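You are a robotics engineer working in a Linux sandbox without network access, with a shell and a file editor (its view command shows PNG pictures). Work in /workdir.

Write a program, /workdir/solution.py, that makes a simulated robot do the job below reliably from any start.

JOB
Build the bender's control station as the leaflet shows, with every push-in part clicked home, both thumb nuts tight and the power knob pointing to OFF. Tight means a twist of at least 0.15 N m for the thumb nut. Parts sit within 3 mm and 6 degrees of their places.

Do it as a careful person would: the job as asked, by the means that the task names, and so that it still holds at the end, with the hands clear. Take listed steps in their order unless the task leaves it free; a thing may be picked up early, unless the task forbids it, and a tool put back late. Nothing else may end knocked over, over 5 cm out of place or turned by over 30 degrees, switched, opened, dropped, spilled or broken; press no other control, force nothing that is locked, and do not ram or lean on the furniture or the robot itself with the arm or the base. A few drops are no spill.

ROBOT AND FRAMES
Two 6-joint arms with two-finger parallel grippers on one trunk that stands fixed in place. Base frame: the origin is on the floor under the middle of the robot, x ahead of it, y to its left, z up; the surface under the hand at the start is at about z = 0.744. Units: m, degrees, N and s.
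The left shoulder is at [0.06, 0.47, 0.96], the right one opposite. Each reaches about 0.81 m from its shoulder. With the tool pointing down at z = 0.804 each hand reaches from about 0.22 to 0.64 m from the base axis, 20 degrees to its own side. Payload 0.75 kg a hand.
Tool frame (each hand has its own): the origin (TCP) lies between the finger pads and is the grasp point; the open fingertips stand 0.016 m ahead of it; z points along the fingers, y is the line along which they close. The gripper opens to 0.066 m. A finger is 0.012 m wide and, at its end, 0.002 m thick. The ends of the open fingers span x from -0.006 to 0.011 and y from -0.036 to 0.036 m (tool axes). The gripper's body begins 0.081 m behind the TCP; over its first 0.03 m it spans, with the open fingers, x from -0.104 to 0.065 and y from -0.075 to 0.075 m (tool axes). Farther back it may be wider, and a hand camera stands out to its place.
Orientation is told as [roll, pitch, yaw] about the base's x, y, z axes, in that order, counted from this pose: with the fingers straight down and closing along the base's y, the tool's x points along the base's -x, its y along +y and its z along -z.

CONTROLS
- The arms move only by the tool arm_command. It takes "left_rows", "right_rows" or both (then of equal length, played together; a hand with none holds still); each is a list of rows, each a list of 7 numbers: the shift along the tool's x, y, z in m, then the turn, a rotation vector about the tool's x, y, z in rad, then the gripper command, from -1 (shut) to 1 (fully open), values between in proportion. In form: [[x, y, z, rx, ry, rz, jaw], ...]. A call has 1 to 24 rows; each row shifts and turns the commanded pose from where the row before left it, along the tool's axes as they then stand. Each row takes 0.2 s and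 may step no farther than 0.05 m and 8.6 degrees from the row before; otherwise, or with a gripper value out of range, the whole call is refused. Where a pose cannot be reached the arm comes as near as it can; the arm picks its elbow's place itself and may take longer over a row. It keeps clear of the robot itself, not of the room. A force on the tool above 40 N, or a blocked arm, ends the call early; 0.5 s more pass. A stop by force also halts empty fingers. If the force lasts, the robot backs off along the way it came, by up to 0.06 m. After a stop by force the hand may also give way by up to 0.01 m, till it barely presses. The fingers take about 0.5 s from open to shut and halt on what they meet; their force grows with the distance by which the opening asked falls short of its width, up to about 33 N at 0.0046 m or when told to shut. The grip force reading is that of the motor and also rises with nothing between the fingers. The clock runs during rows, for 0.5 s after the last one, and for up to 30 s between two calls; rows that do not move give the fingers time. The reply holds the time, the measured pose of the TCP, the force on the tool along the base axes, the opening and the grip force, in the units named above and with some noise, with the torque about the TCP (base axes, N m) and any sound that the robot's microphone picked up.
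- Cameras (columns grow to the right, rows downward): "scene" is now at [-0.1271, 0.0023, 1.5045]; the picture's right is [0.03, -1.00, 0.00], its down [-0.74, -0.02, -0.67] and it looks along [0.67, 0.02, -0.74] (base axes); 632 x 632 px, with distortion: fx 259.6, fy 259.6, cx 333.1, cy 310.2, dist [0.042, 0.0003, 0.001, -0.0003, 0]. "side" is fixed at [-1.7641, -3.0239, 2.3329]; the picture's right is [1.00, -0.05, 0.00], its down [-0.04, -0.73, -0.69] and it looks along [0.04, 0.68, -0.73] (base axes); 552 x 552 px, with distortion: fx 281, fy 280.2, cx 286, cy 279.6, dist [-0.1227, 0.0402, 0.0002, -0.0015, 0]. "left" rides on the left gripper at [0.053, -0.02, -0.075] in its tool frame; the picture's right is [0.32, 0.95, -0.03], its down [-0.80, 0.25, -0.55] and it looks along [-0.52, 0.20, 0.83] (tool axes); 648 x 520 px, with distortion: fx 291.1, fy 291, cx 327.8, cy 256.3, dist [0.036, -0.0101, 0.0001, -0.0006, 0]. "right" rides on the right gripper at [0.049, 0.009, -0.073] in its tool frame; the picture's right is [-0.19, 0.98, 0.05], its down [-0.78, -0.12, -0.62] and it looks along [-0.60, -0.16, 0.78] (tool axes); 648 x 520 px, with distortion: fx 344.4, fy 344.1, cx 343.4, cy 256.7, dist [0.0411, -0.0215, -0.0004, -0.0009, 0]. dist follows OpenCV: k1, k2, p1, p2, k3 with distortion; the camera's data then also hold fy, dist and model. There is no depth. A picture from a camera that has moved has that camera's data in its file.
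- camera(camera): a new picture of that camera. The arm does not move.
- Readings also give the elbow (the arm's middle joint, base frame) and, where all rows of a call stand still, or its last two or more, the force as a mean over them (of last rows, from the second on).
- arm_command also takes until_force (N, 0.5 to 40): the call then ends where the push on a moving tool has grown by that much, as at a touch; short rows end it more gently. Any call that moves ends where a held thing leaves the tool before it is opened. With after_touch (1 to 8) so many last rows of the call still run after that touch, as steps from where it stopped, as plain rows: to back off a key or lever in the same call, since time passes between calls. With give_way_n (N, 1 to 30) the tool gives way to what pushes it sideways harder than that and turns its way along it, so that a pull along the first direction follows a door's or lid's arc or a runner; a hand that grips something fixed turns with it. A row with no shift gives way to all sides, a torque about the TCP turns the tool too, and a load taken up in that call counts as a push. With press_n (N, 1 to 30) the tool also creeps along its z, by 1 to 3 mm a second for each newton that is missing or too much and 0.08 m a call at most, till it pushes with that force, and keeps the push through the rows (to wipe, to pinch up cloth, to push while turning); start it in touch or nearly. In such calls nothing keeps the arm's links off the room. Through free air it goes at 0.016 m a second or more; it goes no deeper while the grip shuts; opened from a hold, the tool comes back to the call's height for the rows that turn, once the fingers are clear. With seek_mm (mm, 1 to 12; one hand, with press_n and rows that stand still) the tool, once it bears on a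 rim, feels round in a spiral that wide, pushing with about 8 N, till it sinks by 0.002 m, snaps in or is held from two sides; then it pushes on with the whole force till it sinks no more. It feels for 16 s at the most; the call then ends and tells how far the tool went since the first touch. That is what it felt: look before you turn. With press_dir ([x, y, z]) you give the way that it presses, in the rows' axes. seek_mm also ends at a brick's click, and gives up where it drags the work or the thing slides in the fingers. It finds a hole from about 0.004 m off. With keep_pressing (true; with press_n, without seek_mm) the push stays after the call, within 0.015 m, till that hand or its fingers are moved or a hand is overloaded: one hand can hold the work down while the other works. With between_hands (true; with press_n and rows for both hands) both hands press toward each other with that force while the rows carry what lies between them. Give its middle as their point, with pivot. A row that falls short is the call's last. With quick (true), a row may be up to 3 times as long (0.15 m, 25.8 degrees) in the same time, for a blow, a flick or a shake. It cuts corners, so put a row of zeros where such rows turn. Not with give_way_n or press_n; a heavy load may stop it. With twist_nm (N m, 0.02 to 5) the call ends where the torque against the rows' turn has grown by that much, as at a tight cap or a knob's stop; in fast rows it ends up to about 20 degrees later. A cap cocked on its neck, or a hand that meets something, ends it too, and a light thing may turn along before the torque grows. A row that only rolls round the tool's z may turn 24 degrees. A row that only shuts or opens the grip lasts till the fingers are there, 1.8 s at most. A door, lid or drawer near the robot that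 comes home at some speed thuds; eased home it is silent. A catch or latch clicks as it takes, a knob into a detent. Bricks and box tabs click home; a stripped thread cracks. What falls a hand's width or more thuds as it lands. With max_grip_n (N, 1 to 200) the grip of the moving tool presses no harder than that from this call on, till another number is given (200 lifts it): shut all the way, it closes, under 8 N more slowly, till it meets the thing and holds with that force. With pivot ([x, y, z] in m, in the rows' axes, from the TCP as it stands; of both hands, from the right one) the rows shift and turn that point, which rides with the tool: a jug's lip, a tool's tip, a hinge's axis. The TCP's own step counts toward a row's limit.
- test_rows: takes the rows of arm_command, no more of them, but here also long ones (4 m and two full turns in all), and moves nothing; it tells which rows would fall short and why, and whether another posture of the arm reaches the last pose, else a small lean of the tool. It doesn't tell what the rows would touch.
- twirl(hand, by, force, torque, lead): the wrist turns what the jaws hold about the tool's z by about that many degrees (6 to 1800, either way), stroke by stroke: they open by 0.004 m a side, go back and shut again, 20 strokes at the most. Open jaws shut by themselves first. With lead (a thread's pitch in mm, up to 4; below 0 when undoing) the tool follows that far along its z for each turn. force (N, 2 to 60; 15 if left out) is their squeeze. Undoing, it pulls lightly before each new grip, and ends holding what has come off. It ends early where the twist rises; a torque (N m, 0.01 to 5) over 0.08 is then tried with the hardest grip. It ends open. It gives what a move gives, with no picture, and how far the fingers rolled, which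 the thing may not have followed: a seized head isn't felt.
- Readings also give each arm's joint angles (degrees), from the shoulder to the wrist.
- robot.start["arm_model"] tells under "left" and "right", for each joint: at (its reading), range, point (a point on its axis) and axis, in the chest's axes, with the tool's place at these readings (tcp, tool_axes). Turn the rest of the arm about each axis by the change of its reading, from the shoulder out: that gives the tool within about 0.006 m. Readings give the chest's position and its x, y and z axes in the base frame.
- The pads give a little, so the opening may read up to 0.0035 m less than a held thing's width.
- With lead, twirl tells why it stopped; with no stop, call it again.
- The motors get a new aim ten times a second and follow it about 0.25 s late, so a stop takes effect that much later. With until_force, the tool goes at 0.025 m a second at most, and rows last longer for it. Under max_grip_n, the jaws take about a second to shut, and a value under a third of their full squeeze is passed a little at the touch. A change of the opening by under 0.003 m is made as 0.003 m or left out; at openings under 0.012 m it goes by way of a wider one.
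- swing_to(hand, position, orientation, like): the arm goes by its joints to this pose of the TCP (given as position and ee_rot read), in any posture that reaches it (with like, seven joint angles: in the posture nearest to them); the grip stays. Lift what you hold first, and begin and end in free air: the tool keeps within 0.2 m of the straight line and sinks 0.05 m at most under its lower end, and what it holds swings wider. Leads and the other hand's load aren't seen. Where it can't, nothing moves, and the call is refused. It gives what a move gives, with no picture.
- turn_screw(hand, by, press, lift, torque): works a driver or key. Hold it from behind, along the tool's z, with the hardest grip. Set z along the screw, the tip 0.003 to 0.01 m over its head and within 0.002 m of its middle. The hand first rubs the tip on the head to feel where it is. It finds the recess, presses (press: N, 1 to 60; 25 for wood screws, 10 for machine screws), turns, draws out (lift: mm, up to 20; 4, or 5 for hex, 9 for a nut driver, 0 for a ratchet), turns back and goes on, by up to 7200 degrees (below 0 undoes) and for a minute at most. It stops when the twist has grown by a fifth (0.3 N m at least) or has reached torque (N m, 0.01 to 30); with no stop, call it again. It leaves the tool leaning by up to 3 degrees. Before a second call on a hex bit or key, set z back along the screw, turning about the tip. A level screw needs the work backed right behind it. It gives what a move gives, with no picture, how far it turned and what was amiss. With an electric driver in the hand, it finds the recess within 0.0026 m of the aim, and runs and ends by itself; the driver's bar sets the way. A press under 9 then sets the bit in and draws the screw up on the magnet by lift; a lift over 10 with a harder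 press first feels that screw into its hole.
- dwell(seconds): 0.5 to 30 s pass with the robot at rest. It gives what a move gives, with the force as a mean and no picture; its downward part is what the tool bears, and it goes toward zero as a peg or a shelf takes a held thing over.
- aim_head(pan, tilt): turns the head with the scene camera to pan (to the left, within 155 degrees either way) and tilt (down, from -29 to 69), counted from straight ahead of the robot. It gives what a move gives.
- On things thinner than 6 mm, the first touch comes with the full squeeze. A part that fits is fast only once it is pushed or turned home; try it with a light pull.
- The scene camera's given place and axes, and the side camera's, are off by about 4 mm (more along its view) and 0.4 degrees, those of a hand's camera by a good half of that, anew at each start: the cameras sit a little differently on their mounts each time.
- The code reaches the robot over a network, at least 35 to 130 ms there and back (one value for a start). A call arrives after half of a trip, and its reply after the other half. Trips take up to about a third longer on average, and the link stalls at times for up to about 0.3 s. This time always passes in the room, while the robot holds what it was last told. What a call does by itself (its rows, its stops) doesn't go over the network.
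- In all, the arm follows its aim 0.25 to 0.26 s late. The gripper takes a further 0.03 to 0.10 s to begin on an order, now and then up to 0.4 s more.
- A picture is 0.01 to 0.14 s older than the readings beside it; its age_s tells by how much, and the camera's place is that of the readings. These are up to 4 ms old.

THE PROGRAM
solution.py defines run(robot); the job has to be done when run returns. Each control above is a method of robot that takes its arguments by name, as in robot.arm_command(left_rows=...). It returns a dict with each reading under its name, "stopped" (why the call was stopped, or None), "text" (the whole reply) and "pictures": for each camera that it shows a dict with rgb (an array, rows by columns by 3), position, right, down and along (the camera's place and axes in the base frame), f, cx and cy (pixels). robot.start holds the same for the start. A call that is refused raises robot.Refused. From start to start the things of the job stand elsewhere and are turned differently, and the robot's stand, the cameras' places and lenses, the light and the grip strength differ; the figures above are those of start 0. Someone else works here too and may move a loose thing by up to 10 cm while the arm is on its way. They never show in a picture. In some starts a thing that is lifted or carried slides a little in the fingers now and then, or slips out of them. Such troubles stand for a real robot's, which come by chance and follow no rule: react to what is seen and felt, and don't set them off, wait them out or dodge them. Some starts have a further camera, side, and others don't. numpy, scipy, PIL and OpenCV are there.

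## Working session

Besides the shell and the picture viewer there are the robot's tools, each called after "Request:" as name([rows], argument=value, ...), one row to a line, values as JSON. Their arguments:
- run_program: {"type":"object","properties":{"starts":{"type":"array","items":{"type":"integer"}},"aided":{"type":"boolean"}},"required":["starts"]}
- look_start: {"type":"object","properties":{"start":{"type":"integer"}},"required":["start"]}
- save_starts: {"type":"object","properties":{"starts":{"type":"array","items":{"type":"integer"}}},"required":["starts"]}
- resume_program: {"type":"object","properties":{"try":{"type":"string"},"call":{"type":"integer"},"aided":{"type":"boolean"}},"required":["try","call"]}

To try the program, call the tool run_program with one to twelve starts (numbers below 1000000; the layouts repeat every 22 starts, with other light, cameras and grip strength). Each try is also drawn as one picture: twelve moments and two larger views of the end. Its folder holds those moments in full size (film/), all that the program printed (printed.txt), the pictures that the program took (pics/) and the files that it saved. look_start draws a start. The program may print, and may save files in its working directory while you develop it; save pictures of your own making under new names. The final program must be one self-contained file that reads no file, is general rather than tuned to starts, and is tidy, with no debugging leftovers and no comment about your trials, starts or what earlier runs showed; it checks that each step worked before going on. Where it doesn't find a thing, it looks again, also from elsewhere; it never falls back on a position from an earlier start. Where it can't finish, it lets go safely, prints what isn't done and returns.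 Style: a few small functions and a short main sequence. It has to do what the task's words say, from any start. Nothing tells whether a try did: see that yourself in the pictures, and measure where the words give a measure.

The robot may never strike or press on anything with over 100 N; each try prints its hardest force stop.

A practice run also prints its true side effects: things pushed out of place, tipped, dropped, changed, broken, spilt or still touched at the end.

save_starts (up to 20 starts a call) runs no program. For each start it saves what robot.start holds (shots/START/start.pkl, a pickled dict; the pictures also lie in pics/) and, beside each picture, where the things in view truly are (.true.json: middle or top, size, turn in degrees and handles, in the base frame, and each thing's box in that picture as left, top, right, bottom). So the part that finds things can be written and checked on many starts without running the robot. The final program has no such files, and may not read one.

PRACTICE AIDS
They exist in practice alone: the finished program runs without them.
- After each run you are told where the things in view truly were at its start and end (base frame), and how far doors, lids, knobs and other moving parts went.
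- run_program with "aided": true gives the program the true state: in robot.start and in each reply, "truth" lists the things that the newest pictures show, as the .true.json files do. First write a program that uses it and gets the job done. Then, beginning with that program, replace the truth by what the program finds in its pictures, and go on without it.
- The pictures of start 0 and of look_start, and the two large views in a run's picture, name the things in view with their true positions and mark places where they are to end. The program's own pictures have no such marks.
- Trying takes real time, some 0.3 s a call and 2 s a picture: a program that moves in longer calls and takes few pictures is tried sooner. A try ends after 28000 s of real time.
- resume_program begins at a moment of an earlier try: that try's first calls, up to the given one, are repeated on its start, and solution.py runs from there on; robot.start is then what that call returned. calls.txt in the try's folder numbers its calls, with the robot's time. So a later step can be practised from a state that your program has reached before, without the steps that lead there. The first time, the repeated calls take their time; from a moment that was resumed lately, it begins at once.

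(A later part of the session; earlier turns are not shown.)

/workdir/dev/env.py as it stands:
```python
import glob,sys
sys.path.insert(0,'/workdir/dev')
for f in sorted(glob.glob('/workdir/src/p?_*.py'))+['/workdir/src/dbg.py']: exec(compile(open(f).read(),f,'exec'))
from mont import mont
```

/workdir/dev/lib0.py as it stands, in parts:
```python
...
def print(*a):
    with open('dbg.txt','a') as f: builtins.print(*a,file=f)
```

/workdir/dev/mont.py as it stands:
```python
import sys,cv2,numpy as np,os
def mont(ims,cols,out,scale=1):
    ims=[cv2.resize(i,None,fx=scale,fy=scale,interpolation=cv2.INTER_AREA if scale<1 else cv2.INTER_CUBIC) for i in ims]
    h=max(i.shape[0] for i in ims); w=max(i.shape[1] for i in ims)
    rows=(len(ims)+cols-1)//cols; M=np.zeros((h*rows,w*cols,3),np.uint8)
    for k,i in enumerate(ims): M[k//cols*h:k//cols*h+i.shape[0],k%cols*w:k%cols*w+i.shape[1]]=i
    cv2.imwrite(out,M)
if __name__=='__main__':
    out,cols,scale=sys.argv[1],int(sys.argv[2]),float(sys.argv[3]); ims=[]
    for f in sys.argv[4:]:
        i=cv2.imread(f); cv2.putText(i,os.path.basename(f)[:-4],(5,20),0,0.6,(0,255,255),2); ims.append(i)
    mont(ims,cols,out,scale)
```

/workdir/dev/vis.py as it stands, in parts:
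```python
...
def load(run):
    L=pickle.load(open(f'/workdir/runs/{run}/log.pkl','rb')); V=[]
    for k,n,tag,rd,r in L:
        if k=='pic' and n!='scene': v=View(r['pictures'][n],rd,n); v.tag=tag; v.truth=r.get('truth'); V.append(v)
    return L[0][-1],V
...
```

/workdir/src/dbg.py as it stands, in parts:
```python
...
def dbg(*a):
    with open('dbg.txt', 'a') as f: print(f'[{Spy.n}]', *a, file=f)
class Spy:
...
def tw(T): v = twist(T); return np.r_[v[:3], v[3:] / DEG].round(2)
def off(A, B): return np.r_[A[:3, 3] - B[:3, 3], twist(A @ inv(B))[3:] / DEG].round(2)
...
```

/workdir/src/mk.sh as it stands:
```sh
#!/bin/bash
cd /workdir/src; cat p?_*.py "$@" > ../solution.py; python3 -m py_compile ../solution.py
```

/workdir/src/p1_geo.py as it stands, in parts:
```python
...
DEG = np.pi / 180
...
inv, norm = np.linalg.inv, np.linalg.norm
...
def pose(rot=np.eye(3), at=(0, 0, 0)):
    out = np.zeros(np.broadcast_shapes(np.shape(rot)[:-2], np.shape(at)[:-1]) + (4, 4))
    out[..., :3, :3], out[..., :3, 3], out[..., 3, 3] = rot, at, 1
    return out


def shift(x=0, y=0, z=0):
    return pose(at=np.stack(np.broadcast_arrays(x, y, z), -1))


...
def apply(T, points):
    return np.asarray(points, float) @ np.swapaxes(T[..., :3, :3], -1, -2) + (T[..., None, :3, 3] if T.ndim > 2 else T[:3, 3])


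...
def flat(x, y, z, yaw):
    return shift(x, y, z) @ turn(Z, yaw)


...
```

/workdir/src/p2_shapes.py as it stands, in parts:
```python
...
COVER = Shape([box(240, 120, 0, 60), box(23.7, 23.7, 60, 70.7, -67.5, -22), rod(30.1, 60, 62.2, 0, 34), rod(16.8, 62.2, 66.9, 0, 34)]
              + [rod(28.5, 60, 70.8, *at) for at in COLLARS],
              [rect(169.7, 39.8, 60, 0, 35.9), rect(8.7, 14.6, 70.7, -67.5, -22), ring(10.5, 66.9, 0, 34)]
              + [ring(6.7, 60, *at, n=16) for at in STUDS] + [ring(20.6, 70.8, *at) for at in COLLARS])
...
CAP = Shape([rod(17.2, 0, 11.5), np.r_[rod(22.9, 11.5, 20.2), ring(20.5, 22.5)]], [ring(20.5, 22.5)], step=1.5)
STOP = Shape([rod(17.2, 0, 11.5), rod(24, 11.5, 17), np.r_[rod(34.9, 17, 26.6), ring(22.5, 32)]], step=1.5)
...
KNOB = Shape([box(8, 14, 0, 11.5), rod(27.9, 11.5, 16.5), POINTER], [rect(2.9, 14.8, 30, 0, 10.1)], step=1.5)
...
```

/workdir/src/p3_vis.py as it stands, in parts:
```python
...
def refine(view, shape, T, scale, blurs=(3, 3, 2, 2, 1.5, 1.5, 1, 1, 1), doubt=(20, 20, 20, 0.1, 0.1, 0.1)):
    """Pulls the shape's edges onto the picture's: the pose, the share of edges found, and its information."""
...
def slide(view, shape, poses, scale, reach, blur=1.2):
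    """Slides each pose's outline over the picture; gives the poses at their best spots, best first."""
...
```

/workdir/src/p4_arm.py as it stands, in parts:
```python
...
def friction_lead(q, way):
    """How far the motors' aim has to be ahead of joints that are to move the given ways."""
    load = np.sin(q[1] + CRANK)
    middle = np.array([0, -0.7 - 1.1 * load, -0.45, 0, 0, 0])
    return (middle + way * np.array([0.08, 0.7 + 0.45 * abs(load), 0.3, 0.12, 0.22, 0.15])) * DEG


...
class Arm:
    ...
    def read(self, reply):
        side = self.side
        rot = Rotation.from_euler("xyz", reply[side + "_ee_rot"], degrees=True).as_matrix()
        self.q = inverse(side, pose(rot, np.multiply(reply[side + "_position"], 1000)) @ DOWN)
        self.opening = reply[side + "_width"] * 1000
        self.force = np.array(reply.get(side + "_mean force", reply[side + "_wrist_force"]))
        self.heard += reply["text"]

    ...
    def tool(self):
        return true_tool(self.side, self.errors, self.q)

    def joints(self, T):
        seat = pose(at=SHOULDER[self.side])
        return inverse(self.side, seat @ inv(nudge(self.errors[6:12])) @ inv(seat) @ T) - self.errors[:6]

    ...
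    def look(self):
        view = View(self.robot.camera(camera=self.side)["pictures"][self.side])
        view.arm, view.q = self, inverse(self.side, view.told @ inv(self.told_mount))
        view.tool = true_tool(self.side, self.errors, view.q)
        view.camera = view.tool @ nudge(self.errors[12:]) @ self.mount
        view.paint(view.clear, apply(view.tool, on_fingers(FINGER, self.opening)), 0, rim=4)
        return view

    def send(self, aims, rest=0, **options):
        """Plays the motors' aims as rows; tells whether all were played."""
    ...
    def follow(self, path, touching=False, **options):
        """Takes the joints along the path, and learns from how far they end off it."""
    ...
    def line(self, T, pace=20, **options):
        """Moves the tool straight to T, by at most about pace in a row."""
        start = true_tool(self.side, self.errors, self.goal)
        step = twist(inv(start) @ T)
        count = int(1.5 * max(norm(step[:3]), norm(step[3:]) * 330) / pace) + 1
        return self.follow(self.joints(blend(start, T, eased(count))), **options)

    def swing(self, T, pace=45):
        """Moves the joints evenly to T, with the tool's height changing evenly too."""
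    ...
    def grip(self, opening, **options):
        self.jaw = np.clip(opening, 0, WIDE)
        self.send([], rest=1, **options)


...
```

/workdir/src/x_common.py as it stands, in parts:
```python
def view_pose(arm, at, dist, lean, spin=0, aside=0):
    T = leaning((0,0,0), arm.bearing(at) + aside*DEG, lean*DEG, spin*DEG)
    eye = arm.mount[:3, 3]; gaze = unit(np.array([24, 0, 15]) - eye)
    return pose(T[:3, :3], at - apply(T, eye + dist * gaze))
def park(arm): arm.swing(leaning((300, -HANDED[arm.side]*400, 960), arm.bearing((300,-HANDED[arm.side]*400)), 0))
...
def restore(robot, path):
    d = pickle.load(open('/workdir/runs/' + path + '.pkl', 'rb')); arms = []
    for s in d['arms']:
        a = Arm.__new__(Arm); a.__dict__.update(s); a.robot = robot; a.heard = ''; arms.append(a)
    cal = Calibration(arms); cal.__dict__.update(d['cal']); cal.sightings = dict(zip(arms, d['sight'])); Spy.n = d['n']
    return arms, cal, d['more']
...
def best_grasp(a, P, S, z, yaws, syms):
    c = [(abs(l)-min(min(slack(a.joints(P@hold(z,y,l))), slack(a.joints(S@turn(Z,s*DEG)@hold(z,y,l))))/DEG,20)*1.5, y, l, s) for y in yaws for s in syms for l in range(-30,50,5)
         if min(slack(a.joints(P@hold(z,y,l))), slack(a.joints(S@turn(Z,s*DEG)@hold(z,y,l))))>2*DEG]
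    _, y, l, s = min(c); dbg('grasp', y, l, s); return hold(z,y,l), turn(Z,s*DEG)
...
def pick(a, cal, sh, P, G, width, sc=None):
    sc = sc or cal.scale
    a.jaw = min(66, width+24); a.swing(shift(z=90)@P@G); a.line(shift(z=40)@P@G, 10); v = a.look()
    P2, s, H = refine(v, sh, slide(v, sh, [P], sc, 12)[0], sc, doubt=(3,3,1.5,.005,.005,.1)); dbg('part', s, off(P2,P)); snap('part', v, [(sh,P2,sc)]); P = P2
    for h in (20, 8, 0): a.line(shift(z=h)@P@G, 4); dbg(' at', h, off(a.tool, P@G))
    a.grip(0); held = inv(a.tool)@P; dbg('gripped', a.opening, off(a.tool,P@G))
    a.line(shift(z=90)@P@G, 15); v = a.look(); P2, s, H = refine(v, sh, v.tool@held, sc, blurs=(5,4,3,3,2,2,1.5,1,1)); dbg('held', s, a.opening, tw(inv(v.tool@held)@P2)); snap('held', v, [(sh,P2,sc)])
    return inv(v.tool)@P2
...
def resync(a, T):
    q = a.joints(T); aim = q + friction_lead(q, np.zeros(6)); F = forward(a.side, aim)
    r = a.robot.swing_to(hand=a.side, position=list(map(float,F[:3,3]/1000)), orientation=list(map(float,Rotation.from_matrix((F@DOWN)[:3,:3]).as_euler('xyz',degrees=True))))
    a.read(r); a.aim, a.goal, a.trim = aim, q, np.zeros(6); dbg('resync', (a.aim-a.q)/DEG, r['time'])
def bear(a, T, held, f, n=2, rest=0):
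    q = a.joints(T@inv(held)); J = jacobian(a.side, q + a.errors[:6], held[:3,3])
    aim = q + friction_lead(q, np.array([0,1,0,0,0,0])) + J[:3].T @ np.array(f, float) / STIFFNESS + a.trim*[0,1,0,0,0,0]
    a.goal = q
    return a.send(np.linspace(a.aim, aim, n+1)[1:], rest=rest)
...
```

```bash
cd /workdir; d=$(ls -d runs/* | tail -1); echo $d; grep -v ' at ' $d/dbg.txt; python3 dev/mont.py v/a.png 6 1 $d/d???.png
```

```text
runs/025_start0
[120] resync [-0.03 -1.48 -0.25  0.01  0.13  0.07] 261.0
[121] grasp 0 -5 180
[124] part 0.7528053642697327 [-0.14  0.05  0.84  0.05 -0.19 -0.04]
[128] gripped 11.2 [-0.04 -0.85 -0.19 -0.08  0.17 -0.27]
[130] held 0.596869120431806 11.2 [ 1.79  1.02 -2.87  4.29 -3.57  0.01]
[133] bulb cover 0.74 [ 0.56 -0.14 -0.22  0.01 -0.05  0.02] part 0.75 [ 2.13 -2.61  6.12 -1.4  -3.8  -0.  ]
[136] land [ 0.24 -0.87  7.99 -0.15  0.15  0.  ] [-0.5 -0.2  1.3]
[137] stroke [0.59 0.13] -> [-0.91 -0.42  7.59  0.07  0.13 -0.08] drag 3.6 [ 2.9 -4.5  9.6]
[138] stroke [-0.78  0.42] -> [-1.16  0.04  7.5  -0.04  0.13  0.13] drag 3.8 [ 4.   0.9 12. ]
[139] stroke [ 0.53 -0.8 ] -> [-0.88 -0.68  7.59  0.16  0.23 -0.1 ] drag 4.3 [-1.  -4.9  8.3]
[140] stroke [-0.1   1.04] -> [-0.92  0.03  7.39 -0.04  0.03  0.03] drag 4.8 [ 3.4  0.5 13.2]
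[141] stroke [-0.43 -1.03] -> [-0.78 -0.76  7.59  0.06  0.23  0.12] drag 5.0 [-8.3  3.3  7.9]
[142] stroke [0.93 0.76] -> [-0.91 -0.44  7.39  0.06  0.13  0.12] drag 5.9 [ 3.4 -3.3 15.4]
[143] stroke [-1.26 -0.24] -> [-2.61  1.23  7.8  -0.24  0.03 -0.14] drag 5.1 [1.1 7.9 8.1]
[144] stroke [ 1.3 -0.4] -> [-0.77 -0.66  7.59  0.06  0.23  0.12] drag 5.8 [ 1.  -9.5 13.1]
[144] in [ 0.69 -0.7   7.6  -0.24  0.04  0.11]
[146] bulb cover 0.72 [-1.63  1.57  0.22  0.05 -0.02  0.19] part 0.57 [-1.5   1.24 -0.43  3.04  3.69  0.02]
[149] land [ 0.6  -0.96 12.62 -0.37 -0.25  0.27] [ 1.4 -2.4  3.4]
[150] stroke [ 0.41 -0.44] -> [ 0.62  1.05  9.89  0.29  0.19 -0.02] drag 3.4 [-4.6  0.7  0. ]
[151] stroke [-0.78  0.42] -> [-0.64  0.89  8.77  0.09 -0.21  0.02] drag 3.5 [-2.8  2.5  0.3]
[152] stroke [ 0.53 -0.8 ] -> [-0.04  0.32  7.96  0.29 -0.11 -0.02] drag 4.0 [-4.9 -1.7  2. ]
[153] stroke [-0.1   1.04] -> [-1.65  2.29  7.29 -0.01 -0.11 -0.16] drag 3.5 [3.4 1.9 7.1]
[154] stroke [-0.43 -1.03] -> [-0.94  0.61  7.09  0.29  0.19  0.08] drag 4.1 [-5.   1.3  4. ]
[155] stroke [0.93 0.76] -> [-0.88  0.57  6.7   0.19  0.29  0.09] drag 4.9 [ 1.7 -8.4 10.8]
[156] stroke [-1.26 -0.24] -> [-0.94  0.57  6.99  0.19  0.19  0.1 ] drag 5.2 [-10.6   8.2   5.1]
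[157] stroke [ 1.3 -0.4] -> [-0.59  0.48  6.69  0.29  0.29  0.07] drag 6.1 [-1.6 -9.2 12. ]
[157] in [ 1.04 -0.65  6.69 -0.32  0.26  0.07]
[159] bulb cover 0.73 [ 1.42  0.   -0.09 -0.06 -0.09  0.09] part 0.54 [ 0.05 -0.24  1.1   0.96  0.61  0.01]
[162] land [ 0.25 -1.62 14.19 -0.38 -0.34  0.11] [-4.7  5.   6.6]
[163] stroke [0.24 0.55] -> [ 1.12  1.93  8.72  0.2  -0.28 -0.19] drag 2.4 [1.2 0.7 1.5]
[164] stroke [-0.78  0.42] -> [-0.12  0.91  8.42  0.1  -0.18 -0.17] drag 2.7 [-6.1  7.1  5.3]
[165] stroke [ 0.53 -0.8 ] -> [-0.04  0.15  8.42  0.3  -0.08 -0.01] drag 3.1 [-8.3  4.1  6.8]
[166] stroke [-0.1   1.04] -> [-0.34  0.66  8.33 -0.   -0.18  0.05] drag 3.3 [1.5 3.  6.3]
[167] stroke [-0.43 -1.03] -> [-0.32  0.38  8.22  0.2  -0.08 -0.29] drag 3.8 [-7.6  4.1  5.4]
[168] stroke [0.93 0.76] -> [-0.01  0.22  7.64  0.2   0.12  0.01] drag 4.3 [ 1.6 -5.5 12.7]
[169] stroke [-1.26 -0.24] -> [-0.96  0.2   8.11  0.19 -0.29  0.01] drag 4.4 [-9.9 12.7  6.8]
[170] stroke [ 1.3 -0.4] -> [-1.15 -0.12  7.74  0.3   0.12 -0.11] drag 5.4 [-3.2 -3.4 12.6]
[170] in [ 0.18 -2.64  7.74 -0.14  0.28 -0.11]
[171] push 8 [ 0.07 -2.48  7.45 -0.24  0.27 -0.12] [-4.8  6.1 14.7] 11.2
[172] push 12 [-0.07 -2.48  7.34 -0.25  0.37 -0.14] [-1.9  1.4 17. ] 11.2
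[173]    >> heard: snap
[173] push 16 [ 0.03 -2.58  7.04 -0.25  0.37 -0.14] [ 0.1  1.  19.1] 11.2
[179] grasp 0 10 150
[182] part 0.7435951241246298 [ 2.79  1.42  1.38  0.2  -0.9   0.96]
[186] gripped 25.1 [ 0.38  0.36  0.34  0.13 -0.02  0.37]
[188] held 0.8566648462514672 24.9 [ 0.74  0.21 -2.62 -0.27  1.5   1.87]
[191] lens cover 0.62 [ 0.06 -1.93  0.2  -0.42  0.42 -0.18] part 0.84 [-0.06 -0.02 -0.13 -0.2   0.31  1.17]
[194] land [-0.    1.95  5.62  0.15 -0.11  0.1 ] [1.6 1.8 2.3]
[195] stroke [-0.55 -0.25] -> [-0.29 -0.23  1.61  0.03  0.31 -0.2 ] drag 3.1 [1.4 5.  1.1]
[195] in [ 0.09 -0.35  1.61 -0.26  0.16 -0.2 ]
[197] lens cover 0.62 [-1.12 -0.45  0.22  0.   -0.1  -0.26] part 0.85 [ 0.   -0.    0.05  0.11 -0.05  0.68]
[200] land [ 1.9  -1.13  4.1  -0.14  0.21 -0.16] [-3.4 -6.4  1.3]
[201] stroke [0.43 0.42] -> [-0.49  1.27  2.82 -0.04  0.33 -0.1 ] drag 3.0 [ 0.  -4.9  3. ]
[202] stroke [-0.78  0.42] -> [-0.76  0.77  0.39  0.27  0.39 -0.34] drag 3.2 [-1.4  3.4  2. ]
[202] in [ 0.49 -0.37  0.39 -0.24  0.4  -0.34]
[204] lens cover 0.57 [-0.46 -0.48 -0.15 -0.01  0.06 -0.01] part 0.87 [-0.03  0.06  0.12  0.46  0.02 -0.68]
[207] land [ 0.15 -0.46  5.45 -0.03 -0.18  0.07] [0.9 2.  2.1]
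[208] stroke [-0.58 -0.16] -> [-0.46  0.28  4.22 -0.04  0.23 -0.01] drag 3.1 [-1.5 -0.5  5. ]
[209] stroke [-0.78  0.42] -> [-0.63  0.39  4.12  0.08  0.31 -0.4 ] drag 3.2 [-0.5 -3.9  5.6]
[210] stroke [ 0.53 -0.8 ] -> [ 0.19 -0.42  4.1   0.16  0.31 -0.09] drag 3.4 [-6.1 -7.6  4.3]
[211] stroke [-0.1   1.04] -> [ 0.95 -0.74  4.04 -0.05  0.13 -0.32] drag 4.1 [ 3.9 -0.5 10.1]
[212] stroke [-0.43 -1.03] -> [ 0.9  -0.71  4.02  0.13  0.01 -0.18] drag 4.7 [ 3.7  7.2 12.3]
[213] stroke [0.93 0.76] -> [ 1.39  2.98  4.06 -0.06  0.02 -0.01] drag 3.8 [ 1.8 -6.2 10.2]
[214] stroke [-1.26 -0.24] -> [-0.02  1.    4.02  0.15  0.1  -0.27] drag 4.5 [ 1.3  7.8 10.8]
[215] stroke [ 1.3 -0.4] -> [ 0.4  -2.22  4.1   0.16  0.2  -0.49] drag 4.2 [-4.4 -4.3  2.9]
[215] in [ 2.18 -2.02  4.11 -0.12  0.22 -0.49]
[216] push 8 [ 2.17 -2.11  4.01 -0.11  0.23 -0.78] [-1.1 -1.8  9.8] 24.9
[217] push 12 [ 2.27 -2.11  4.01 -0.11  0.22 -0.78] [ 1.8  2.6 16.2] 24.9
[218] push 16 [ 2.35 -2.35  3.91 -0.19  0.28 -0.99] [-0.8 -1.7 18.4] 24.9
[219] push 20 [ 2.41 -2.33  3.8  -0.13  0.36 -1.07] [ 0.4 -0.1 21.6] 24.9
[220]    >> heard: pop
[220] push 24 [ 2.18 -2.96  3.   -0.21  0.42 -1.17] [ 3.   3.1 24.3] 25.1
[225] grasp 90 0 0
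[228] part 0.7055748790498263 [-0.08  1.48 -1.08  0.33  0.1   0.19]
[232] gripped 11.0 [-0.41  0.01  0.21 -0.01  0.01  0.09]
[234] held 0.7891348424527481 11.0 [ 0.02 -0.83 -1.07 -2.87 -0.84  0.63]
[237] knob cover 0.70 [ 0.34  0.92 -0.42  0.43 -0.09  0.24] part 0.76 [-0.33 -0.21  0.06 -0.41  0.57  0.27]
[240] land [-0.86  0.81  9.25  0.39  0.12 -0.12] [-0.6  0.4  1. ]
[241] stroke [0.46 0.39] -> [-0.74 -0.13  3.47 -0.28  0.6  -0.22] drag 3.5 [-4.3  5.2  1. ]
[241] in [-0.21  0.72  3.47  0.57  0.34 -0.22]
[243] knob cover 0.69 [-0.97  2.3  -0.09  0.04 -0.02 -0.11] part 0.79 [-0.1  -0.04 -0.03 -0.1   0.33 -0.12]
[246] land [ 0.83 -0.78 11.04 -0.09 -0.07 -0.06] [ 1.2 -0.9  2.5]
[247] stroke [-0.42  0.43] -> [-0.45  1.2   9.64 -0.24 -0.2   0.03] drag 2.8 [-4.6  1.6  4.4]
[248] stroke [-0.78  0.42] -> [-0.45  1.18  9.65  0.06  0.1  -0.05] drag 3.1 [-1.3  4.3  6.5]
[249] stroke [ 0.53 -0.8 ] -> [-0.35  1.24  9.65  0.16  0.1  -0.15] drag 4.0 [1.  4.7 9.1]
[250] stroke [-0.1   1.04] -> [ 1.37  0.02  9.54  0.06 -0.1  -0.26] drag 3.3 [-0.3  3.2  8. ]
[251] stroke [-0.43 -1.03] -> [ 1.55 -0.1   9.54  0.06 -0.1  -0.46] drag 4.2 [ 1.2 -3.6 13. ]
[252] stroke [0.93 0.76] -> [ 0.06  1.85  9.44 -0.24 -0.1   0.14] drag 3.6 [-5.7 -0.6  7.7]
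[253] stroke [-1.26 -0.24] -> [ 0.11  1.8   9.45  0.16  0.1  -0.05] drag 4.6 [ 3.7 -4.  14.6]
[254] stroke [ 1.3 -0.4] -> [ 0.2   1.75  9.44  0.26  0.1  -0.15] drag 5.5 [ 2.1  6.  13.9]
[254] in [ 3.24 -0.03  9.45  0.13 -0.25 -0.15]
[256] knob cover 0.69 [ 0.92 -0.16  0.08 -0.   -0.04 -0.03] part 0.81 [ 0.07 -0.06  0.05 -0.07 -0.13  0.  ]
[259] land [-0.16 -3.22 11.83 -0.37 -0.09 -0.04] [ 0.8 -1.   1.4]
[260] stroke [-0.59  0.1 ] -> [ 0.7   0.53 10.24 -0.05 -0.27 -0.03] drag 3.5 [-0.7 -3.2  5.5]
[261] stroke [-0.78  0.42] -> [ 0.61  0.54 10.24 -0.05 -0.27  0.06] drag 4.0 [-1.3 -2.7  7.4]
[262] stroke [ 0.53 -0.8 ] -> [ 0.7   0.49 10.23  0.05 -0.27 -0.04] drag 4.6 [ 2.1  3.4 10.5]
[263] stroke [-0.1   1.04] -> [ 0.38  0.53 10.13 -0.25 -0.37  0.06] drag 4.8 [-5.7 -0.5 10.7]
[264] stroke [-0.43 -1.03] -> [ 0.45  0.28 10.24  0.15 -0.07 -0.02] drag 5.5 [ 5.5 -2.  14.7]
[265] stroke [0.93 0.76] -> [ 0.98  1.4  10.33 -0.05 -0.27 -0.13] drag 5.3 [-6.   6.7  4.5]
[266] stroke [-1.26 -0.24] -> [ 1.09  1.49 10.33 -0.05 -0.27 -0.03] drag 6.4 [ 2.9 -3.7 12.4]
[267] stroke [ 1.3 -0.4] -> [ 1.8  -1.09 10.35  0.25 -0.08 -0.52] drag 6.1 [ 1.4  6.2 12.1]
[267] in [-0.94 -3.41 10.34 -0.05 -0.25 -0.52]
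[268] push 8 [-0.84 -3.4  10.34 -0.05 -0.25 -0.72] [-4.   6.3 14.1] 11.0
[269] push 12 [-0.74 -3.4  10.34 -0.05 -0.25 -0.72] [-0.8  2.3 17.1] 11.0
[270] push 16 [-0.74 -3.49 10.24 -0.05 -0.25 -0.92] [-1.  -0.6 22.5] 11.0
[271] push 20 [-0.74 -3.49 10.24 -0.05 -0.25 -1.02] [-1.3  1.8 24.5] 11.0
[272] push 24 [-0.24 -3.68 10.04 -0.05 -0.24 -1.22] [ 1.3 -3.4 32.2] 11.0
[275]    >> heard: thud
[277] grasp 0 0 240
[280] part 0.6552717337059109 [ 0.83  0.64 -2.6   0.14  0.05 -0.06]
[284] gripped 21.9 [-1.07  1.05 -1.13  0.32  0.14 -0.2 ]
[286] held 0.7135537424695065 21.9 [ 0.49  1.79 -0.17  0.56  0.48  0.02]
[290] cap cover 0.65 [-0.37 -1.36 -0.12 -0.13 -0.15  0.11] part 0.78 [ 0.67  0.11  0.88  0.06 -0.33 -0.08]
[293] land [-1.79  0.17  9.26  0.24  0.45 -0.1 ] [-0.7  1.4  1.5]
[294] stroke [-0.57 -0.2 ] -> [-0.35 -1.63  3.15 -0.14 -0.61  0.19] drag 2.9 [-6.2  2.8  2.6]
[294] in [0.97 1.34 3.16 0.38 0.5  0.19]
[296] cap cover 0.63 [ 0.3   1.01  0.28  0.01  0.04 -0.19] part 0.78 [-0.03  0.03 -0.06  0.   -0.06 -0.11]
[299] land [ 1.42 -1.5  12.22 -0.27 -0.08  0.08] [ 1.6 -2.7  2.1]
[300] stroke [ 0.24 -0.55] -> [-2.89 -4.6  10.91 -0.19  0.18  0.27] drag 2.0 [-0.2  0.   0.5]
[301] stroke [-0.78  0.42] -> [ 1.23  1.66  8.42 -0.08 -0.32 -0.32] drag 1.3 [-4.4  7.6 -0.6]
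[302] stroke [ 0.53 -0.8 ] -> [ 0.71  0.3   5.2   0.13 -0.32 -0.13] drag 1.7 [-1.3 -1.1  1. ]
[302] in [ 0.7   0.03  5.2   0.02  0.34 -0.13]
[304] cap cover 0.64 [-0.16  0.47 -0.06  0.01 -0.   -0.03] part 0.75 [-0.06 -0.02 -0.08  0.01 -0.11 -0.14]
[307] land [ 0.08 -1.21 12.01 -0.1  -0.05 -0.03] [ 0.9 -1.9  2.8]
[308] stroke [0.03 0.6 ] -> [ 2.14  1.96  9.82 -0.12 -0.21 -0.33] drag 2.4 [-3.8  8.7  1.1]
[309] stroke [-0.78  0.42] -> [-1.73 -0.59  8.29  0.08 -0.12 -0.23] drag 1.9 [-6.8  8.   2.4]
[309] in [ 1.78 -1.67  8.3  -0.02  0.14 -0.23]
[310] push 8 [ 0.53  0.13  0.28  0.63  0.62 -0.34] [-0.2  0.7  5.3] 21.9
[311] push 12 [ 0.78 -0.1   0.08  0.36  0.52 -0.34] [ 2.2 -4.2 20.1] 21.9
[312] push 16 [ 0.78 -0.    0.08  0.36  0.52 -0.34] [ 0.3 -3.2 21. ] 21.9
[313] push 20 [ 0.82 -0.13 -0.02  0.1   0.42 -0.35] [-0.7 -3.2 25.7] 21.9
[314] push 24 [ 0.92 -0.13 -0.02  0.1   0.42 -0.35] [-2.5  1.  33.3] 21.9
```

View /workdir/v/a.png

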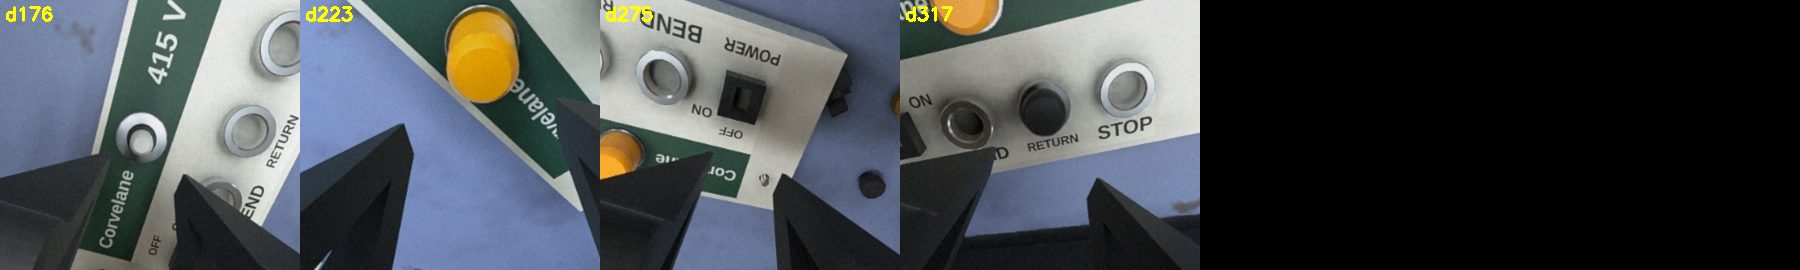

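```bash
cd /workdir/src; cat > x9.py <<'EOF'
def run(robot):
    robot = Spy(robot); arms, cal, more = restore(robot, '015_start0/nutover'); L, R = arms; sc = cal.scale; z = cal.table; S = more['S']; held = more['held']; C = more['C']; a = L
    resync(a, shift(z=70)@S@inv(held))
    for name, E in (('high',shift(z=30)@S), ('low',shift(100,120,-45)@S)):
        a.line(shift(z=90)@E@inv(held))
        q = lambda h: a.joints(shift(z=h)@E@inv(held))
        for up, n, dith in ((12,3,0),(12,10,0),(5,4,0),(5,8,.3),(5,8,.6)):
            out = []
            for i in range(7):
                w = np.sign(q(0)-q(up))*(abs(q(0)-q(up))>.1*DEG)
                lift = q(up)+friction_lead(q(up),-w)
                a.send([lift,lift]+[q(h)+friction_lead(q(h),w*([0,1,0,0,0,0] if dith else 1))+dith*DEG*(-1)**k*(h/up)*np.array([1,0,1,1,1,1]) for k,h in enumerate(np.linspace(up,0,n+1)[1:])])
                out.append(np.r_[off(a.tool@held,E)[:3], (a.q-q(0))/DEG])
            out = np.array(out)[1:]; dbg(name, up, n, dith, 'mean', out.mean(0), 'sd', out.std(0))
        a.line(shift(z=50)@a.tool)
EOF
./mk.sh dbg.py x_common.py x9.py
```

```text
(no output)
```

Request:
resume_program(try="015_start0", call=134)

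```text
start 0: the program ran to its end; ended at 454 s after 75 calls; force stops 0; side effects: cs nut1 is still touched; picture: runs/026_start0/film.png
truly, at the start (base frame, m): control station base middle [0.535, 0.02, 0.782], turned -100.0 degrees; control station cover middle [0.572, 0.31, 0.781], turned -77.0 degrees; plug-in relay middle [0.423, -0.074, 0.766], turned 150.0 degrees; plug-in relay middle [0.51, -0.259, 0.766], turned 177.0 degrees; fuse carrier middle [0.555, -0.175, 0.761], turned -172.0 degrees; fuse carrier middle [0.51, -0.219, 0.761], turned -66.0 degrees; fuse carrier middle [0.557, -0.279, 0.761], turned -58.0 degrees; green contact block middle [0.575, -0.219, 0.764], turned 93.0 degrees; green contact block middle [0.626, -0.146, 0.764], turned -6.0 degrees; red contact block middle [0.343, -0.209, 0.764], turned -94.0 degrees; green button cap middle [0.388, -0.387, 0.756], turned -99.0 degrees; black button cap middle [0.373, 0.239, 0.756], turned -118.0 degrees; stop button cap middle [0.515, -0.318, 0.761], turned -78.0 degrees; power knob middle [0.352, 0.365, 0.76], turned -80.0 degrees; pilot bulb middle [0.292, 0.3, 0.755], turned -44.0 degrees; lamp lens middle [0.583, -0.344, 0.757], turned -76.0 degrees
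truly, at the end (base frame, m): control station base middle [0.349, 0.01, 0.782], turned -85.0 degrees; control station cover middle [0.35, 0.01, 0.787], turned -85.0 degrees; plug-in relay middle [0.418, -0.281, 0.766], turned 150.0 degrees; plug-in relay middle [0.51, -0.259, 0.766], turned 177.0 degrees; fuse carrier middle [0.555, -0.175, 0.761], turned -172.0 degrees; fuse carrier middle [0.51, -0.219, 0.761], turned -66.0 degrees; fuse carrier middle [0.557, -0.279, 0.761], turned -58.0 degrees; green contact block middle [0.575, -0.219, 0.764], turned 93.0 degrees; green contact block middle [0.626, -0.146, 0.764], turned -6.0 degrees; red contact block middle [0.343, -0.209, 0.764], turned -94.0 degrees; green button cap middle [0.388, -0.387, 0.756], turned -99.0 degrees; black button cap middle [0.373, 0.239, 0.756], turned -118.0 degrees; stop button cap middle [0.515, -0.318, 0.761], turned -78.0 degrees; power knob middle [0.352, 0.365, 0.76], turned -80.0 degrees; pilot bulb middle [0.292, 0.3, 0.755], turned -44.0 degrees; lamp lens middle [0.583, -0.344, 0.757], turned -76.0 degrees
```

```bash
cd /workdir; d=$(ls -d runs/* | tail -1); echo $d; cat $d/dbg.txt
```

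```text
runs/026_start0
[135] resync [-0.19 -2.73 -0.84  0.14  0.23 -0.04] 283.5
[143] high 12 3 0 mean [ 1.71 -1.49  2.31  0.01 -0.17 -0.19 -0.11 -0.2  -0.04] sd [0.35 0.52 0.76 0.08 0.07 0.18 0.07 0.22 0.09]
[150] high 12 10 0 mean [ 2.67 -2.71  1.5  -0.01  0.24 -0.73 -0.03  0.04 -0.18] sd [0.33 0.5  0.51 0.02 0.12 0.22 0.01 0.16 0.04]
[157] high 5 4 0 mean [ 2.   -3.54  0.66  0.09  0.56 -1.11  0.03  0.43  0.04] sd [0.64 0.35 1.   0.11 0.13 0.12 0.09 0.15 0.24]
[164] high 5 8 0.3 mean [ 2.21 -3.24  1.93  0.03  0.52 -1.31  0.07  0.78 -0.12] sd [0.71 1.28 1.49 0.09 0.08 0.28 0.09 0.21 0.17]
[171] high 5 8 0.6 mean [ 0.85 -2.85  1.23  0.11  0.43 -1.01  0.11  0.67 -0.18] sd [0.42 0.96 0.75 0.05 0.1  0.16 0.08 0.21 0.06]
[180] low 12 3 0 mean [ 2.54 -3.65  2.51  0.18  0.2  -0.97  0.14  0.52 -0.01] sd [0.84 0.63 1.37 0.03 0.22 0.21 0.11 0.35 0.16]
[187] low 12 10 0 mean [ 3.25 -4.12  1.32  0.19  0.64 -1.55  0.14  0.95 -0.13] sd [1.53 0.21 1.69 0.1  0.14 0.28 0.09 0.23 0.22]
[194] low 5 4 0 mean [ 4.32 -5.32  1.64  0.23  0.82 -1.97  0.18  1.15 -0.16] sd [0.62 0.38 0.66 0.06 0.04 0.15 0.07 0.17 0.17]
[201] low 5 8 0.3 mean [ 4.62 -5.95  2.59  0.26  0.83 -2.22  0.24  1.42 -0.25] sd [0.89 0.96 0.72 0.07 0.12 0.09 0.13 0.26 0.16]
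[208] low 5 8 0.6 mean [ 4.25 -5.58  0.68  0.27  1.07 -2.24  0.16  1.38 -0.36] sd [0.8  0.48 0.65 0.02 0.13 0.16 0.13 0.27 0.2 ]
```

```bash
cd /workdir/src; cat >> x_common.py <<'EOF'
def land(a, held, S, rim, tries=12):
    at = lambda h, w: a.joints(shift(*w, rim+h)@S@inv(held))
    for k in range(tries):
        w = 0.3*np.sqrt(k)*np.array([np.cos(2.4*k), np.sin(2.4*k)])
        for i in range(4):
            a.follow([at(h,w) for h in (10,10,7,4.5,2.5)]); e = off(a.tool@held, shift(*w,rim)@S)
            if norm(e[:2]) < .8: break
        a.follow([at(h,w) for h in (1,-.5,-2,-3.5,-5)], touching=True); e2 = off(a.tool@held, shift(z=rim)@S)
        dbg('land', k, i, e[:3], '->', e2, a.force)
        if e2[2] < -2.5: return True
EOF
cat > x8.py <<'EOF'
def run(robot):
    robot = Spy(robot); arms, cal, more = restore(robot, '015_start0/covered'); L, R = arms; sc = cal.scale; z = cal.table; C = more['C']
    resync(L, L.tool); park(L); RO = range(0,360,30)
    for a,name,sh,P,zz,yaws,syms,w,seat,rim in ((L,'knob',KNOB,flat(352,365,z,-80*DEG)@shift(y=-2),24,(90,270),(0,),12,(-67.5,-22,60),10.7),(L,'cap',CAP,flat(373,239,z,0),19,RO,RO,24,(22.5,-22,60),10.8),(R,'gcap',CAP,flat(388,-387,z,0),19,RO,RO,24,(-22.5,-22,60),10.8),(R,'stop',STOP,flat(515,-318,z,0),25,(90,270),RO,36,(67.5,-22,60),10.8)):
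        S = C@pose(at=np.multiply(seat,sc))
        G, sym = best_grasp(a, P, S, zz, yaws, syms); held = pick(a, cal, sh, P, G, w); K = pose(at=np.multiply(seat,sc))@sym
        a.swing(shift(z=60)@C@K@inv(held))
        a.line(shift(z=rim+18)@C@K@inv(held), 8); v = a.look(); C2,s,H = refine(v,COVER,slide(v,COVER,[C],sc,15)[0],sc); N,s2,H = refine(v,sh,v.tool@held,sc); dbg(name,'cover %.2f'%s,off(C2,C),'part %.2f'%s2,off(N,v.tool@held)); C = C2; held = inv(v.tool)@N; S = C@K
        land(a, held, S, rim)
        for f in (4,8,12,16,20,24,28,32):
            a.heard=''; ok = bear(a, a.tool@held, held, (0,0,-f), rest=2); dbg('push', f, off(a.tool@held,S)[:3], a.force)
            if 'heard' in a.heard or not ok: break
        v = a.look(); N,s2,H = refine(v,sh,v.tool@held,sc); dbg('slid', off(N,v.tool@held), tw(inv(C)@N)/sc)
        a.goal=a.q; a.follow([a.q], touching=True); a.grip(w+14); a.line(shift(z=70)@a.tool); park(a)
    L.swing(view_pose(L, apply(C,(0,-22,70)), 190, 60)); cv2.imwrite('d%03d.png'%Spy.n, L.look().rgb[::-1,::-1,::-1])
EOF
./mk.sh dbg.py x_common.py x8.py
```

```text
(no output)
```

Request:
resume_program(try="015_start0", call=119)

```text
start 0: the program ran to its end; ended at 473 s after 119 calls; force stops 1, the hardest at 41 N; side effects: none; picture: runs/027_start0/film.png
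truly, at the start (base frame, m): control station base middle [0.535, 0.02, 0.782], turned -100.0 degrees; control station cover middle [0.572, 0.31, 0.781], turned -77.0 degrees; plug-in relay middle [0.423, -0.074, 0.766], turned 150.0 degrees; plug-in relay middle [0.51, -0.259, 0.766], turned 177.0 degrees; fuse carrier middle [0.555, -0.175, 0.761], turned -172.0 degrees; fuse carrier middle [0.51, -0.219, 0.761], turned -66.0 degrees; fuse carrier middle [0.557, -0.279, 0.761], turned -58.0 degrees; green contact block middle [0.575, -0.219, 0.764], turned 93.0 degrees; green contact block middle [0.626, -0.146, 0.764], turned -6.0 degrees; red contact block middle [0.343, -0.209, 0.764], turned -94.0 degrees; green button cap middle [0.388, -0.387, 0.756], turned -99.0 degrees; black button cap middle [0.373, 0.239, 0.756], turned -118.0 degrees; stop button cap middle [0.515, -0.318, 0.761], turned -78.0 degrees; power knob middle [0.352, 0.365, 0.76], turned -80.0 degrees; pilot bulb middle [0.292, 0.3, 0.755], turned -44.0 degrees; lamp lens middle [0.583, -0.344, 0.757], turned -76.0 degrees
truly, at the end (base frame, m): control station base middle [0.349, 0.009, 0.782], turned -85.0 degrees; control station cover middle [0.349, 0.009, 0.787], turned -85.0 degrees; plug-in relay middle [0.418, -0.281, 0.766], turned 150.0 degrees; plug-in relay middle [0.51, -0.259, 0.766], turned 177.0 degrees; fuse carrier middle [0.555, -0.175, 0.761], turned -172.0 degrees; fuse carrier middle [0.51, -0.219, 0.761], turned -66.0 degrees; fuse carrier middle [0.557, -0.279, 0.761], turned -58.0 degrees; green contact block middle [0.575, -0.219, 0.764], turned 93.0 degrees; green contact block middle [0.626, -0.146, 0.764], turned -6.0 degrees; red contact block middle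 [0.343, -0.209, 0.764], turned -94.0 degrees; green button cap middle [0.324, 0.03, 0.823], turned 116.0 degrees; black button cap middle [0.328, -0.016, 0.825], turned 36.0 degrees; stop button cap middle [0.333, -0.062, 0.828], turned -162.0 degrees; power knob middle [0.321, 0.076, 0.827], turned -85.0 degrees; lamp lens middle [0.583, -0.344, 0.757], turned -76.0 degrees; thumb nut middle [0.293, 0.218, 0.752], turned -138.0 degrees
```

```bash
cd /workdir; d=$(ls -d runs/* | tail -1); echo $d; grep -v ' at ' $d/dbg.txt; python3 dev/mont.py v/a.png 1 1.5 $d/d???.png
```

```text
runs/027_start0
[120] resync [-0.03 -1.48 -0.25  0.01  0.13  0.07] 261.0
[121] grasp 90 0 0
[124] part 0.7025827624616559 [-0.11  1.23 -1.12  0.19  0.02  0.05]
[128] gripped 11.0 [-0.45  0.07 -0.56 -0.11  0.25  0.03]
[130] held 0.7974104748551127 11.0 [-0.05 -0.71 -0.98 -2.62 -0.77  0.55]
[133] knob cover 0.77 [ 0.05  0.28 -0.37  0.03  0.11 -0.  ] part 0.79 [-0.44 -0.23  0.15 -0.43  0.87  0.25]
[137] land 0 2 [ 0.71 -0.33  2.37] -> [-0.53 -0.56 -4.22 -0.09  0.01 -0.02] [-0.2 -0.7  2.2]
[138] push 4 [-0.91  0.21  3.29] [ 0.14 -0.17  1.58]
[139] push 8 [-1.91  0.34  0.3 ] [ 1.24 -1.39  6.26]
[140] push 12 [-2.01  0.24 -0.3 ] [ 0.63 -0.99 13.49]
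[141]    >> heard: snap
[141] push 16 [-1.25  0.38 -1.3 ] [ 3.26 -2.88 21.02]
[142] slid [ 0.67  0.16 -0.07  0.22 -2.01 -0.38] [-67.97 -22.53  58.56   1.61   0.19  -0.34]
[146] grasp 0 0 240
[149] part 0.6671330938005312 [ 1.04  0.65 -3.02  0.12  0.09  0.01]
[153] gripped 21.9 [-0.11 -0.28  0.58 -0.05 -0.11 -0.07]
[155] held 0.6940900042846704 21.9 [-0.78 -0.04  0.49 -0.42  0.81 -0.03]
[159] cap cover 0.70 [-0.68 -1.59  0.04 -0.08 -0.06 -0.02] part 0.75 [ 0.16 -0.32  0.58 -1.91  0.95 -0.14]
[164] land 0 3 [-1.82  2.39  1.23] -> [-0.77  0.65 -2.46  0.13  0.24 -0.11] [-2.1  2.5  1.9]
[169] land 1 3 [ 0.24 -0.35  5.97] -> [-0.32 -0.01 -3.14 -0.21 -0.05  0.08] [ 0.4 -2.   1.6]
[170] push 4 [-0.91  1.12  3.66] [ 1.54 -3.18  2.64]
[171] push 8 [-0.94  1.38  0.26] [ 1.46 -1.51  7.64]
[172] push 12 [-0.91  0.94 -0.56] [ 1.62 -2.   18.65]
[173] push 16 [-0.87  0.82 -0.55] [ 2.27 -3.1  24.87]
[174] push 20 [-0.81  0.83 -0.66] [ 0.3   0.26 31.3 ]
[175] push 24 [-0.72  0.78 -0.74] [ 3.22 -4.45 38.11]
[176] push 28 [-0.99  0.71 -0.54] [-1.3  2.8  3.1]
[177] slid [ 2.1  -0.35  1.34 -0.16 -3.48  0.22] [  21.97  -21.08   60.71    3.52    2.73 -117.38]
[182] grasp 0 -5 300
[185] part 0.643998415434914 [ 2.5   1.29 -1.35  0.54 -0.7   0.25]
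[189] gripped 21.9 [ 1.4  -0.18 -0.24  0.08 -0.1   0.19]
[191] held 0.7414753272837672 21.9 [ 0.02 -0.35 -0.08 -0.53  1.4  -0.15]
[195] gcap cover 0.57 [-0.21  0.62 -0.28 -0.23  0.36 -0.05] part 0.68 [ 0.55 -0.27  0.53 -1.23 -1.19  0.72]
[198] land 0 1 [0.61 0.1  2.94] -> [ 1.02  0.16 -3.44  0.2   0.04  0.02] [1.4 1.8 2.3]
[199] push 4 [ 0.8  -0.15  4.66] [-4.54 -7.67 -0.63]
[200] push 8 [ 0.31 -0.9   1.05] [-3.43 -6.82  3.24]
[201] push 12 [ 0.45 -0.96  0.6 ] [-2.73 -5.14 10.37]
[202] push 16 [ 0.52 -0.63  0.4 ] [-3.69 -6.45 15.85]
[203] push 20 [ 0.62 -0.53  0.24] [-3.6  -6.24 19.24]
[204]    >> heard: snap
[204] push 24 [ 0.33 -1.07 -0.7 ] [-1.01 -0.5  22.4 ]
[205] slid [ 0.55  0.76  0.08  2.24 -1.91  1.24] [-22.45 -21.32  59.52  -0.09   1.14 -57.58]
[210] grasp 90 0 0
[213] part 0.8922925979046972 [ 3.29  1.98 -1.96  0.43 -1.08 -0.61]
[217] gripped 34.2 [-0.86  0.07  0.08 -0.19  0.21 -0.24]
[219] held 0.866892148911959 34.2 [-1.5  -0.18  0.55 -0.71  1.56  1.28]
[223] stop cover 0.53 [-0.04 -0.52  0.4   0.04 -0.16  0.11] part 0.87 [ 0.41  0.03  0.14  0.07 -1.5  -1.81]
[225] land 0 0 [0.15 0.39 3.67] -> [-0.1  -0.6  -5.03 -0.28  0.19 -0.05] [-0.3 -0.2  2.2]
[226] push 4 [-0.06 -0.71  2.97] [-3.24 -4.86  0.17]
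[227] push 8 [ 0.08 -0.82 -0.03] [-0.08 -0.89  3.53]
[228] push 12 [ 0.21 -0.52 -0.53] [-0.02 -0.82 10.79]
[229] push 16 [ 0.1  -0.35 -0.63] [-1.23 -2.27 16.42]
[230]    >> heard: snap
[230] push 20 [ 0.09 -0.47 -1.13] [-4.31 -6.9  20.94]
[231] slid [ 0.38  0.32  0.04  0.79 -0.62 -1.78] [ 67.79 -21.78  58.57  -0.29  -0.07  -1.85]
```

View /workdir/v/a.png

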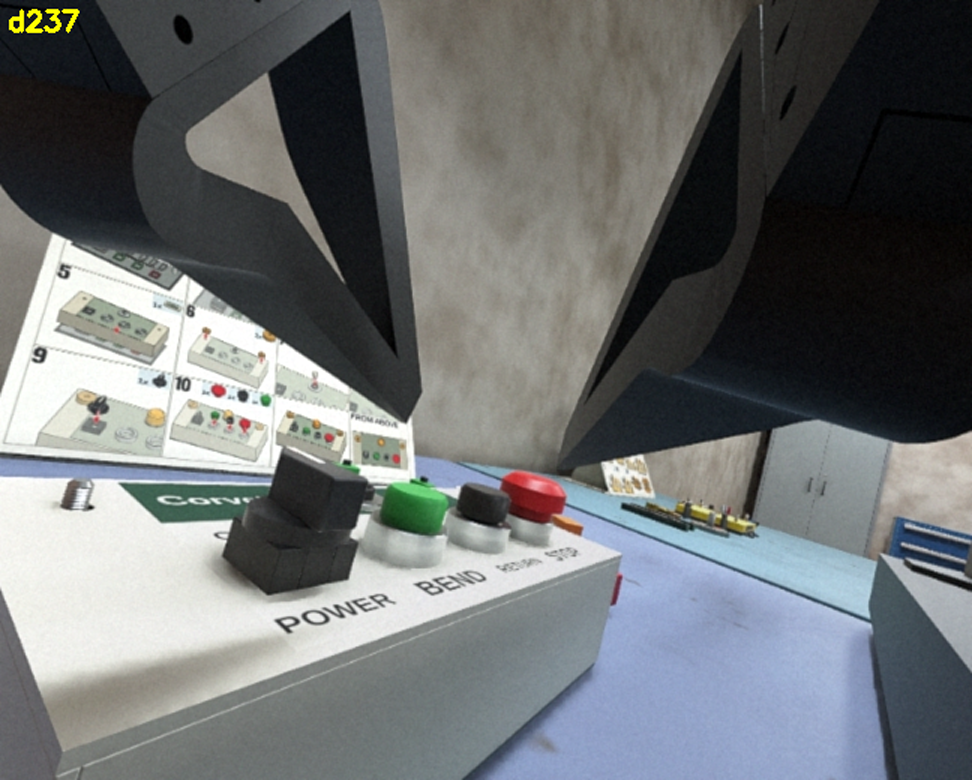

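```bash
cd /workdir; cat > dev/t1.py <<'EOF'
exec(open('/workdir/dev/env.py').read())
ims=[]
for s in (0,1,8):
    D,table,scale,scene,tr=pickle.load(open(f'/workdir/runs/011_start{s}/D.pkl','rb'))
    ims.append(scene['rgb'][190:420,130:550,::-1]); print(table,scale,scene['camera'].round(2)[:3,3])
for s in (3,5,10): ims.append(cv2.imread(f'/workdir/shots/{s}/pics/000_scene.png')[190:420,130:550])
mont(ims,2,'/workdir/v/a.png',2)
EOF
python3 dev/t1.py
```

```text
745.493906992594 1.020535850635667 [-127.1    2.3 1504.5]Traceback (most recent call last):
  File "/workdir/dev/t1.py", line 4, in <module>
    D,table,scale,scene,tr=pickle.load(open(f'/workdir/runs/011_start{s}/D.pkl','rb'))
                                       ~~~~^^^^^^^^^^^^^^^^^^^^^^^^^^^^^^^^^^^^^^^^^^
FileNotFoundError: [Errno 2] No such file or directory: '/workdir/runs/011_start1/D.pkl'
```

View /workdir/v/a.png

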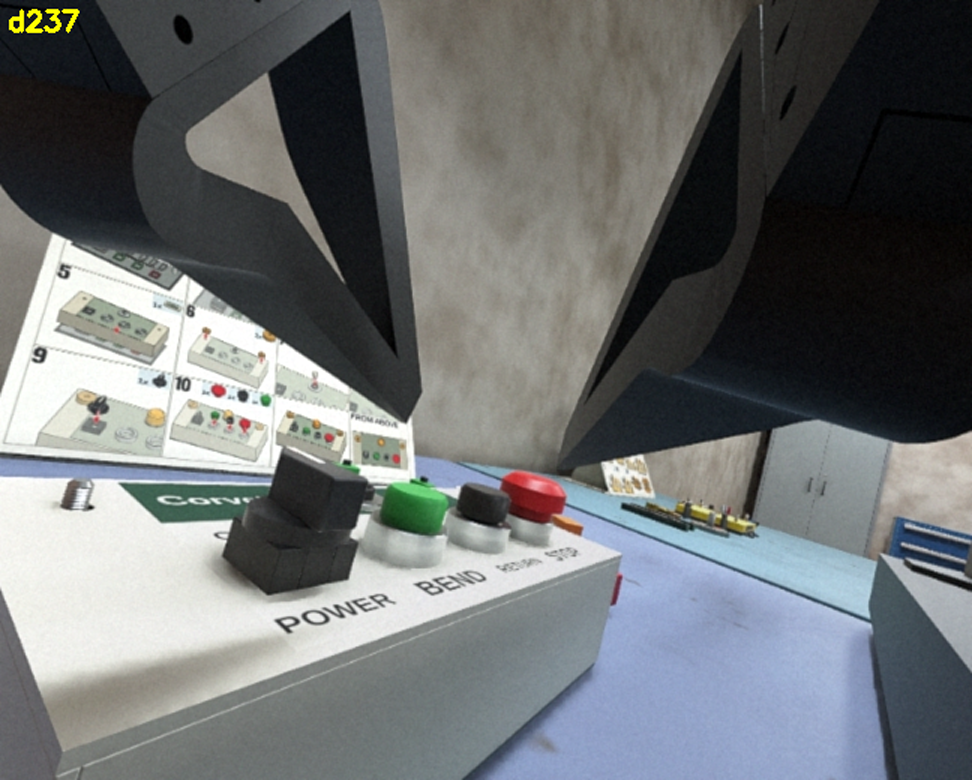

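```bash
cd /workdir; sed -i 's/for s in (0,1,8)/for s in (0,8)/; s/(3,5,10)/(3,5,10,14)/' dev/t1.py; python3 dev/t1.py
```

```text
745.493906992594 1.020535850635667 [-127.1    2.3 1504.5]
735.0217340044107 0.9760187982822079 [-127.9    2.7 1503.2]
```

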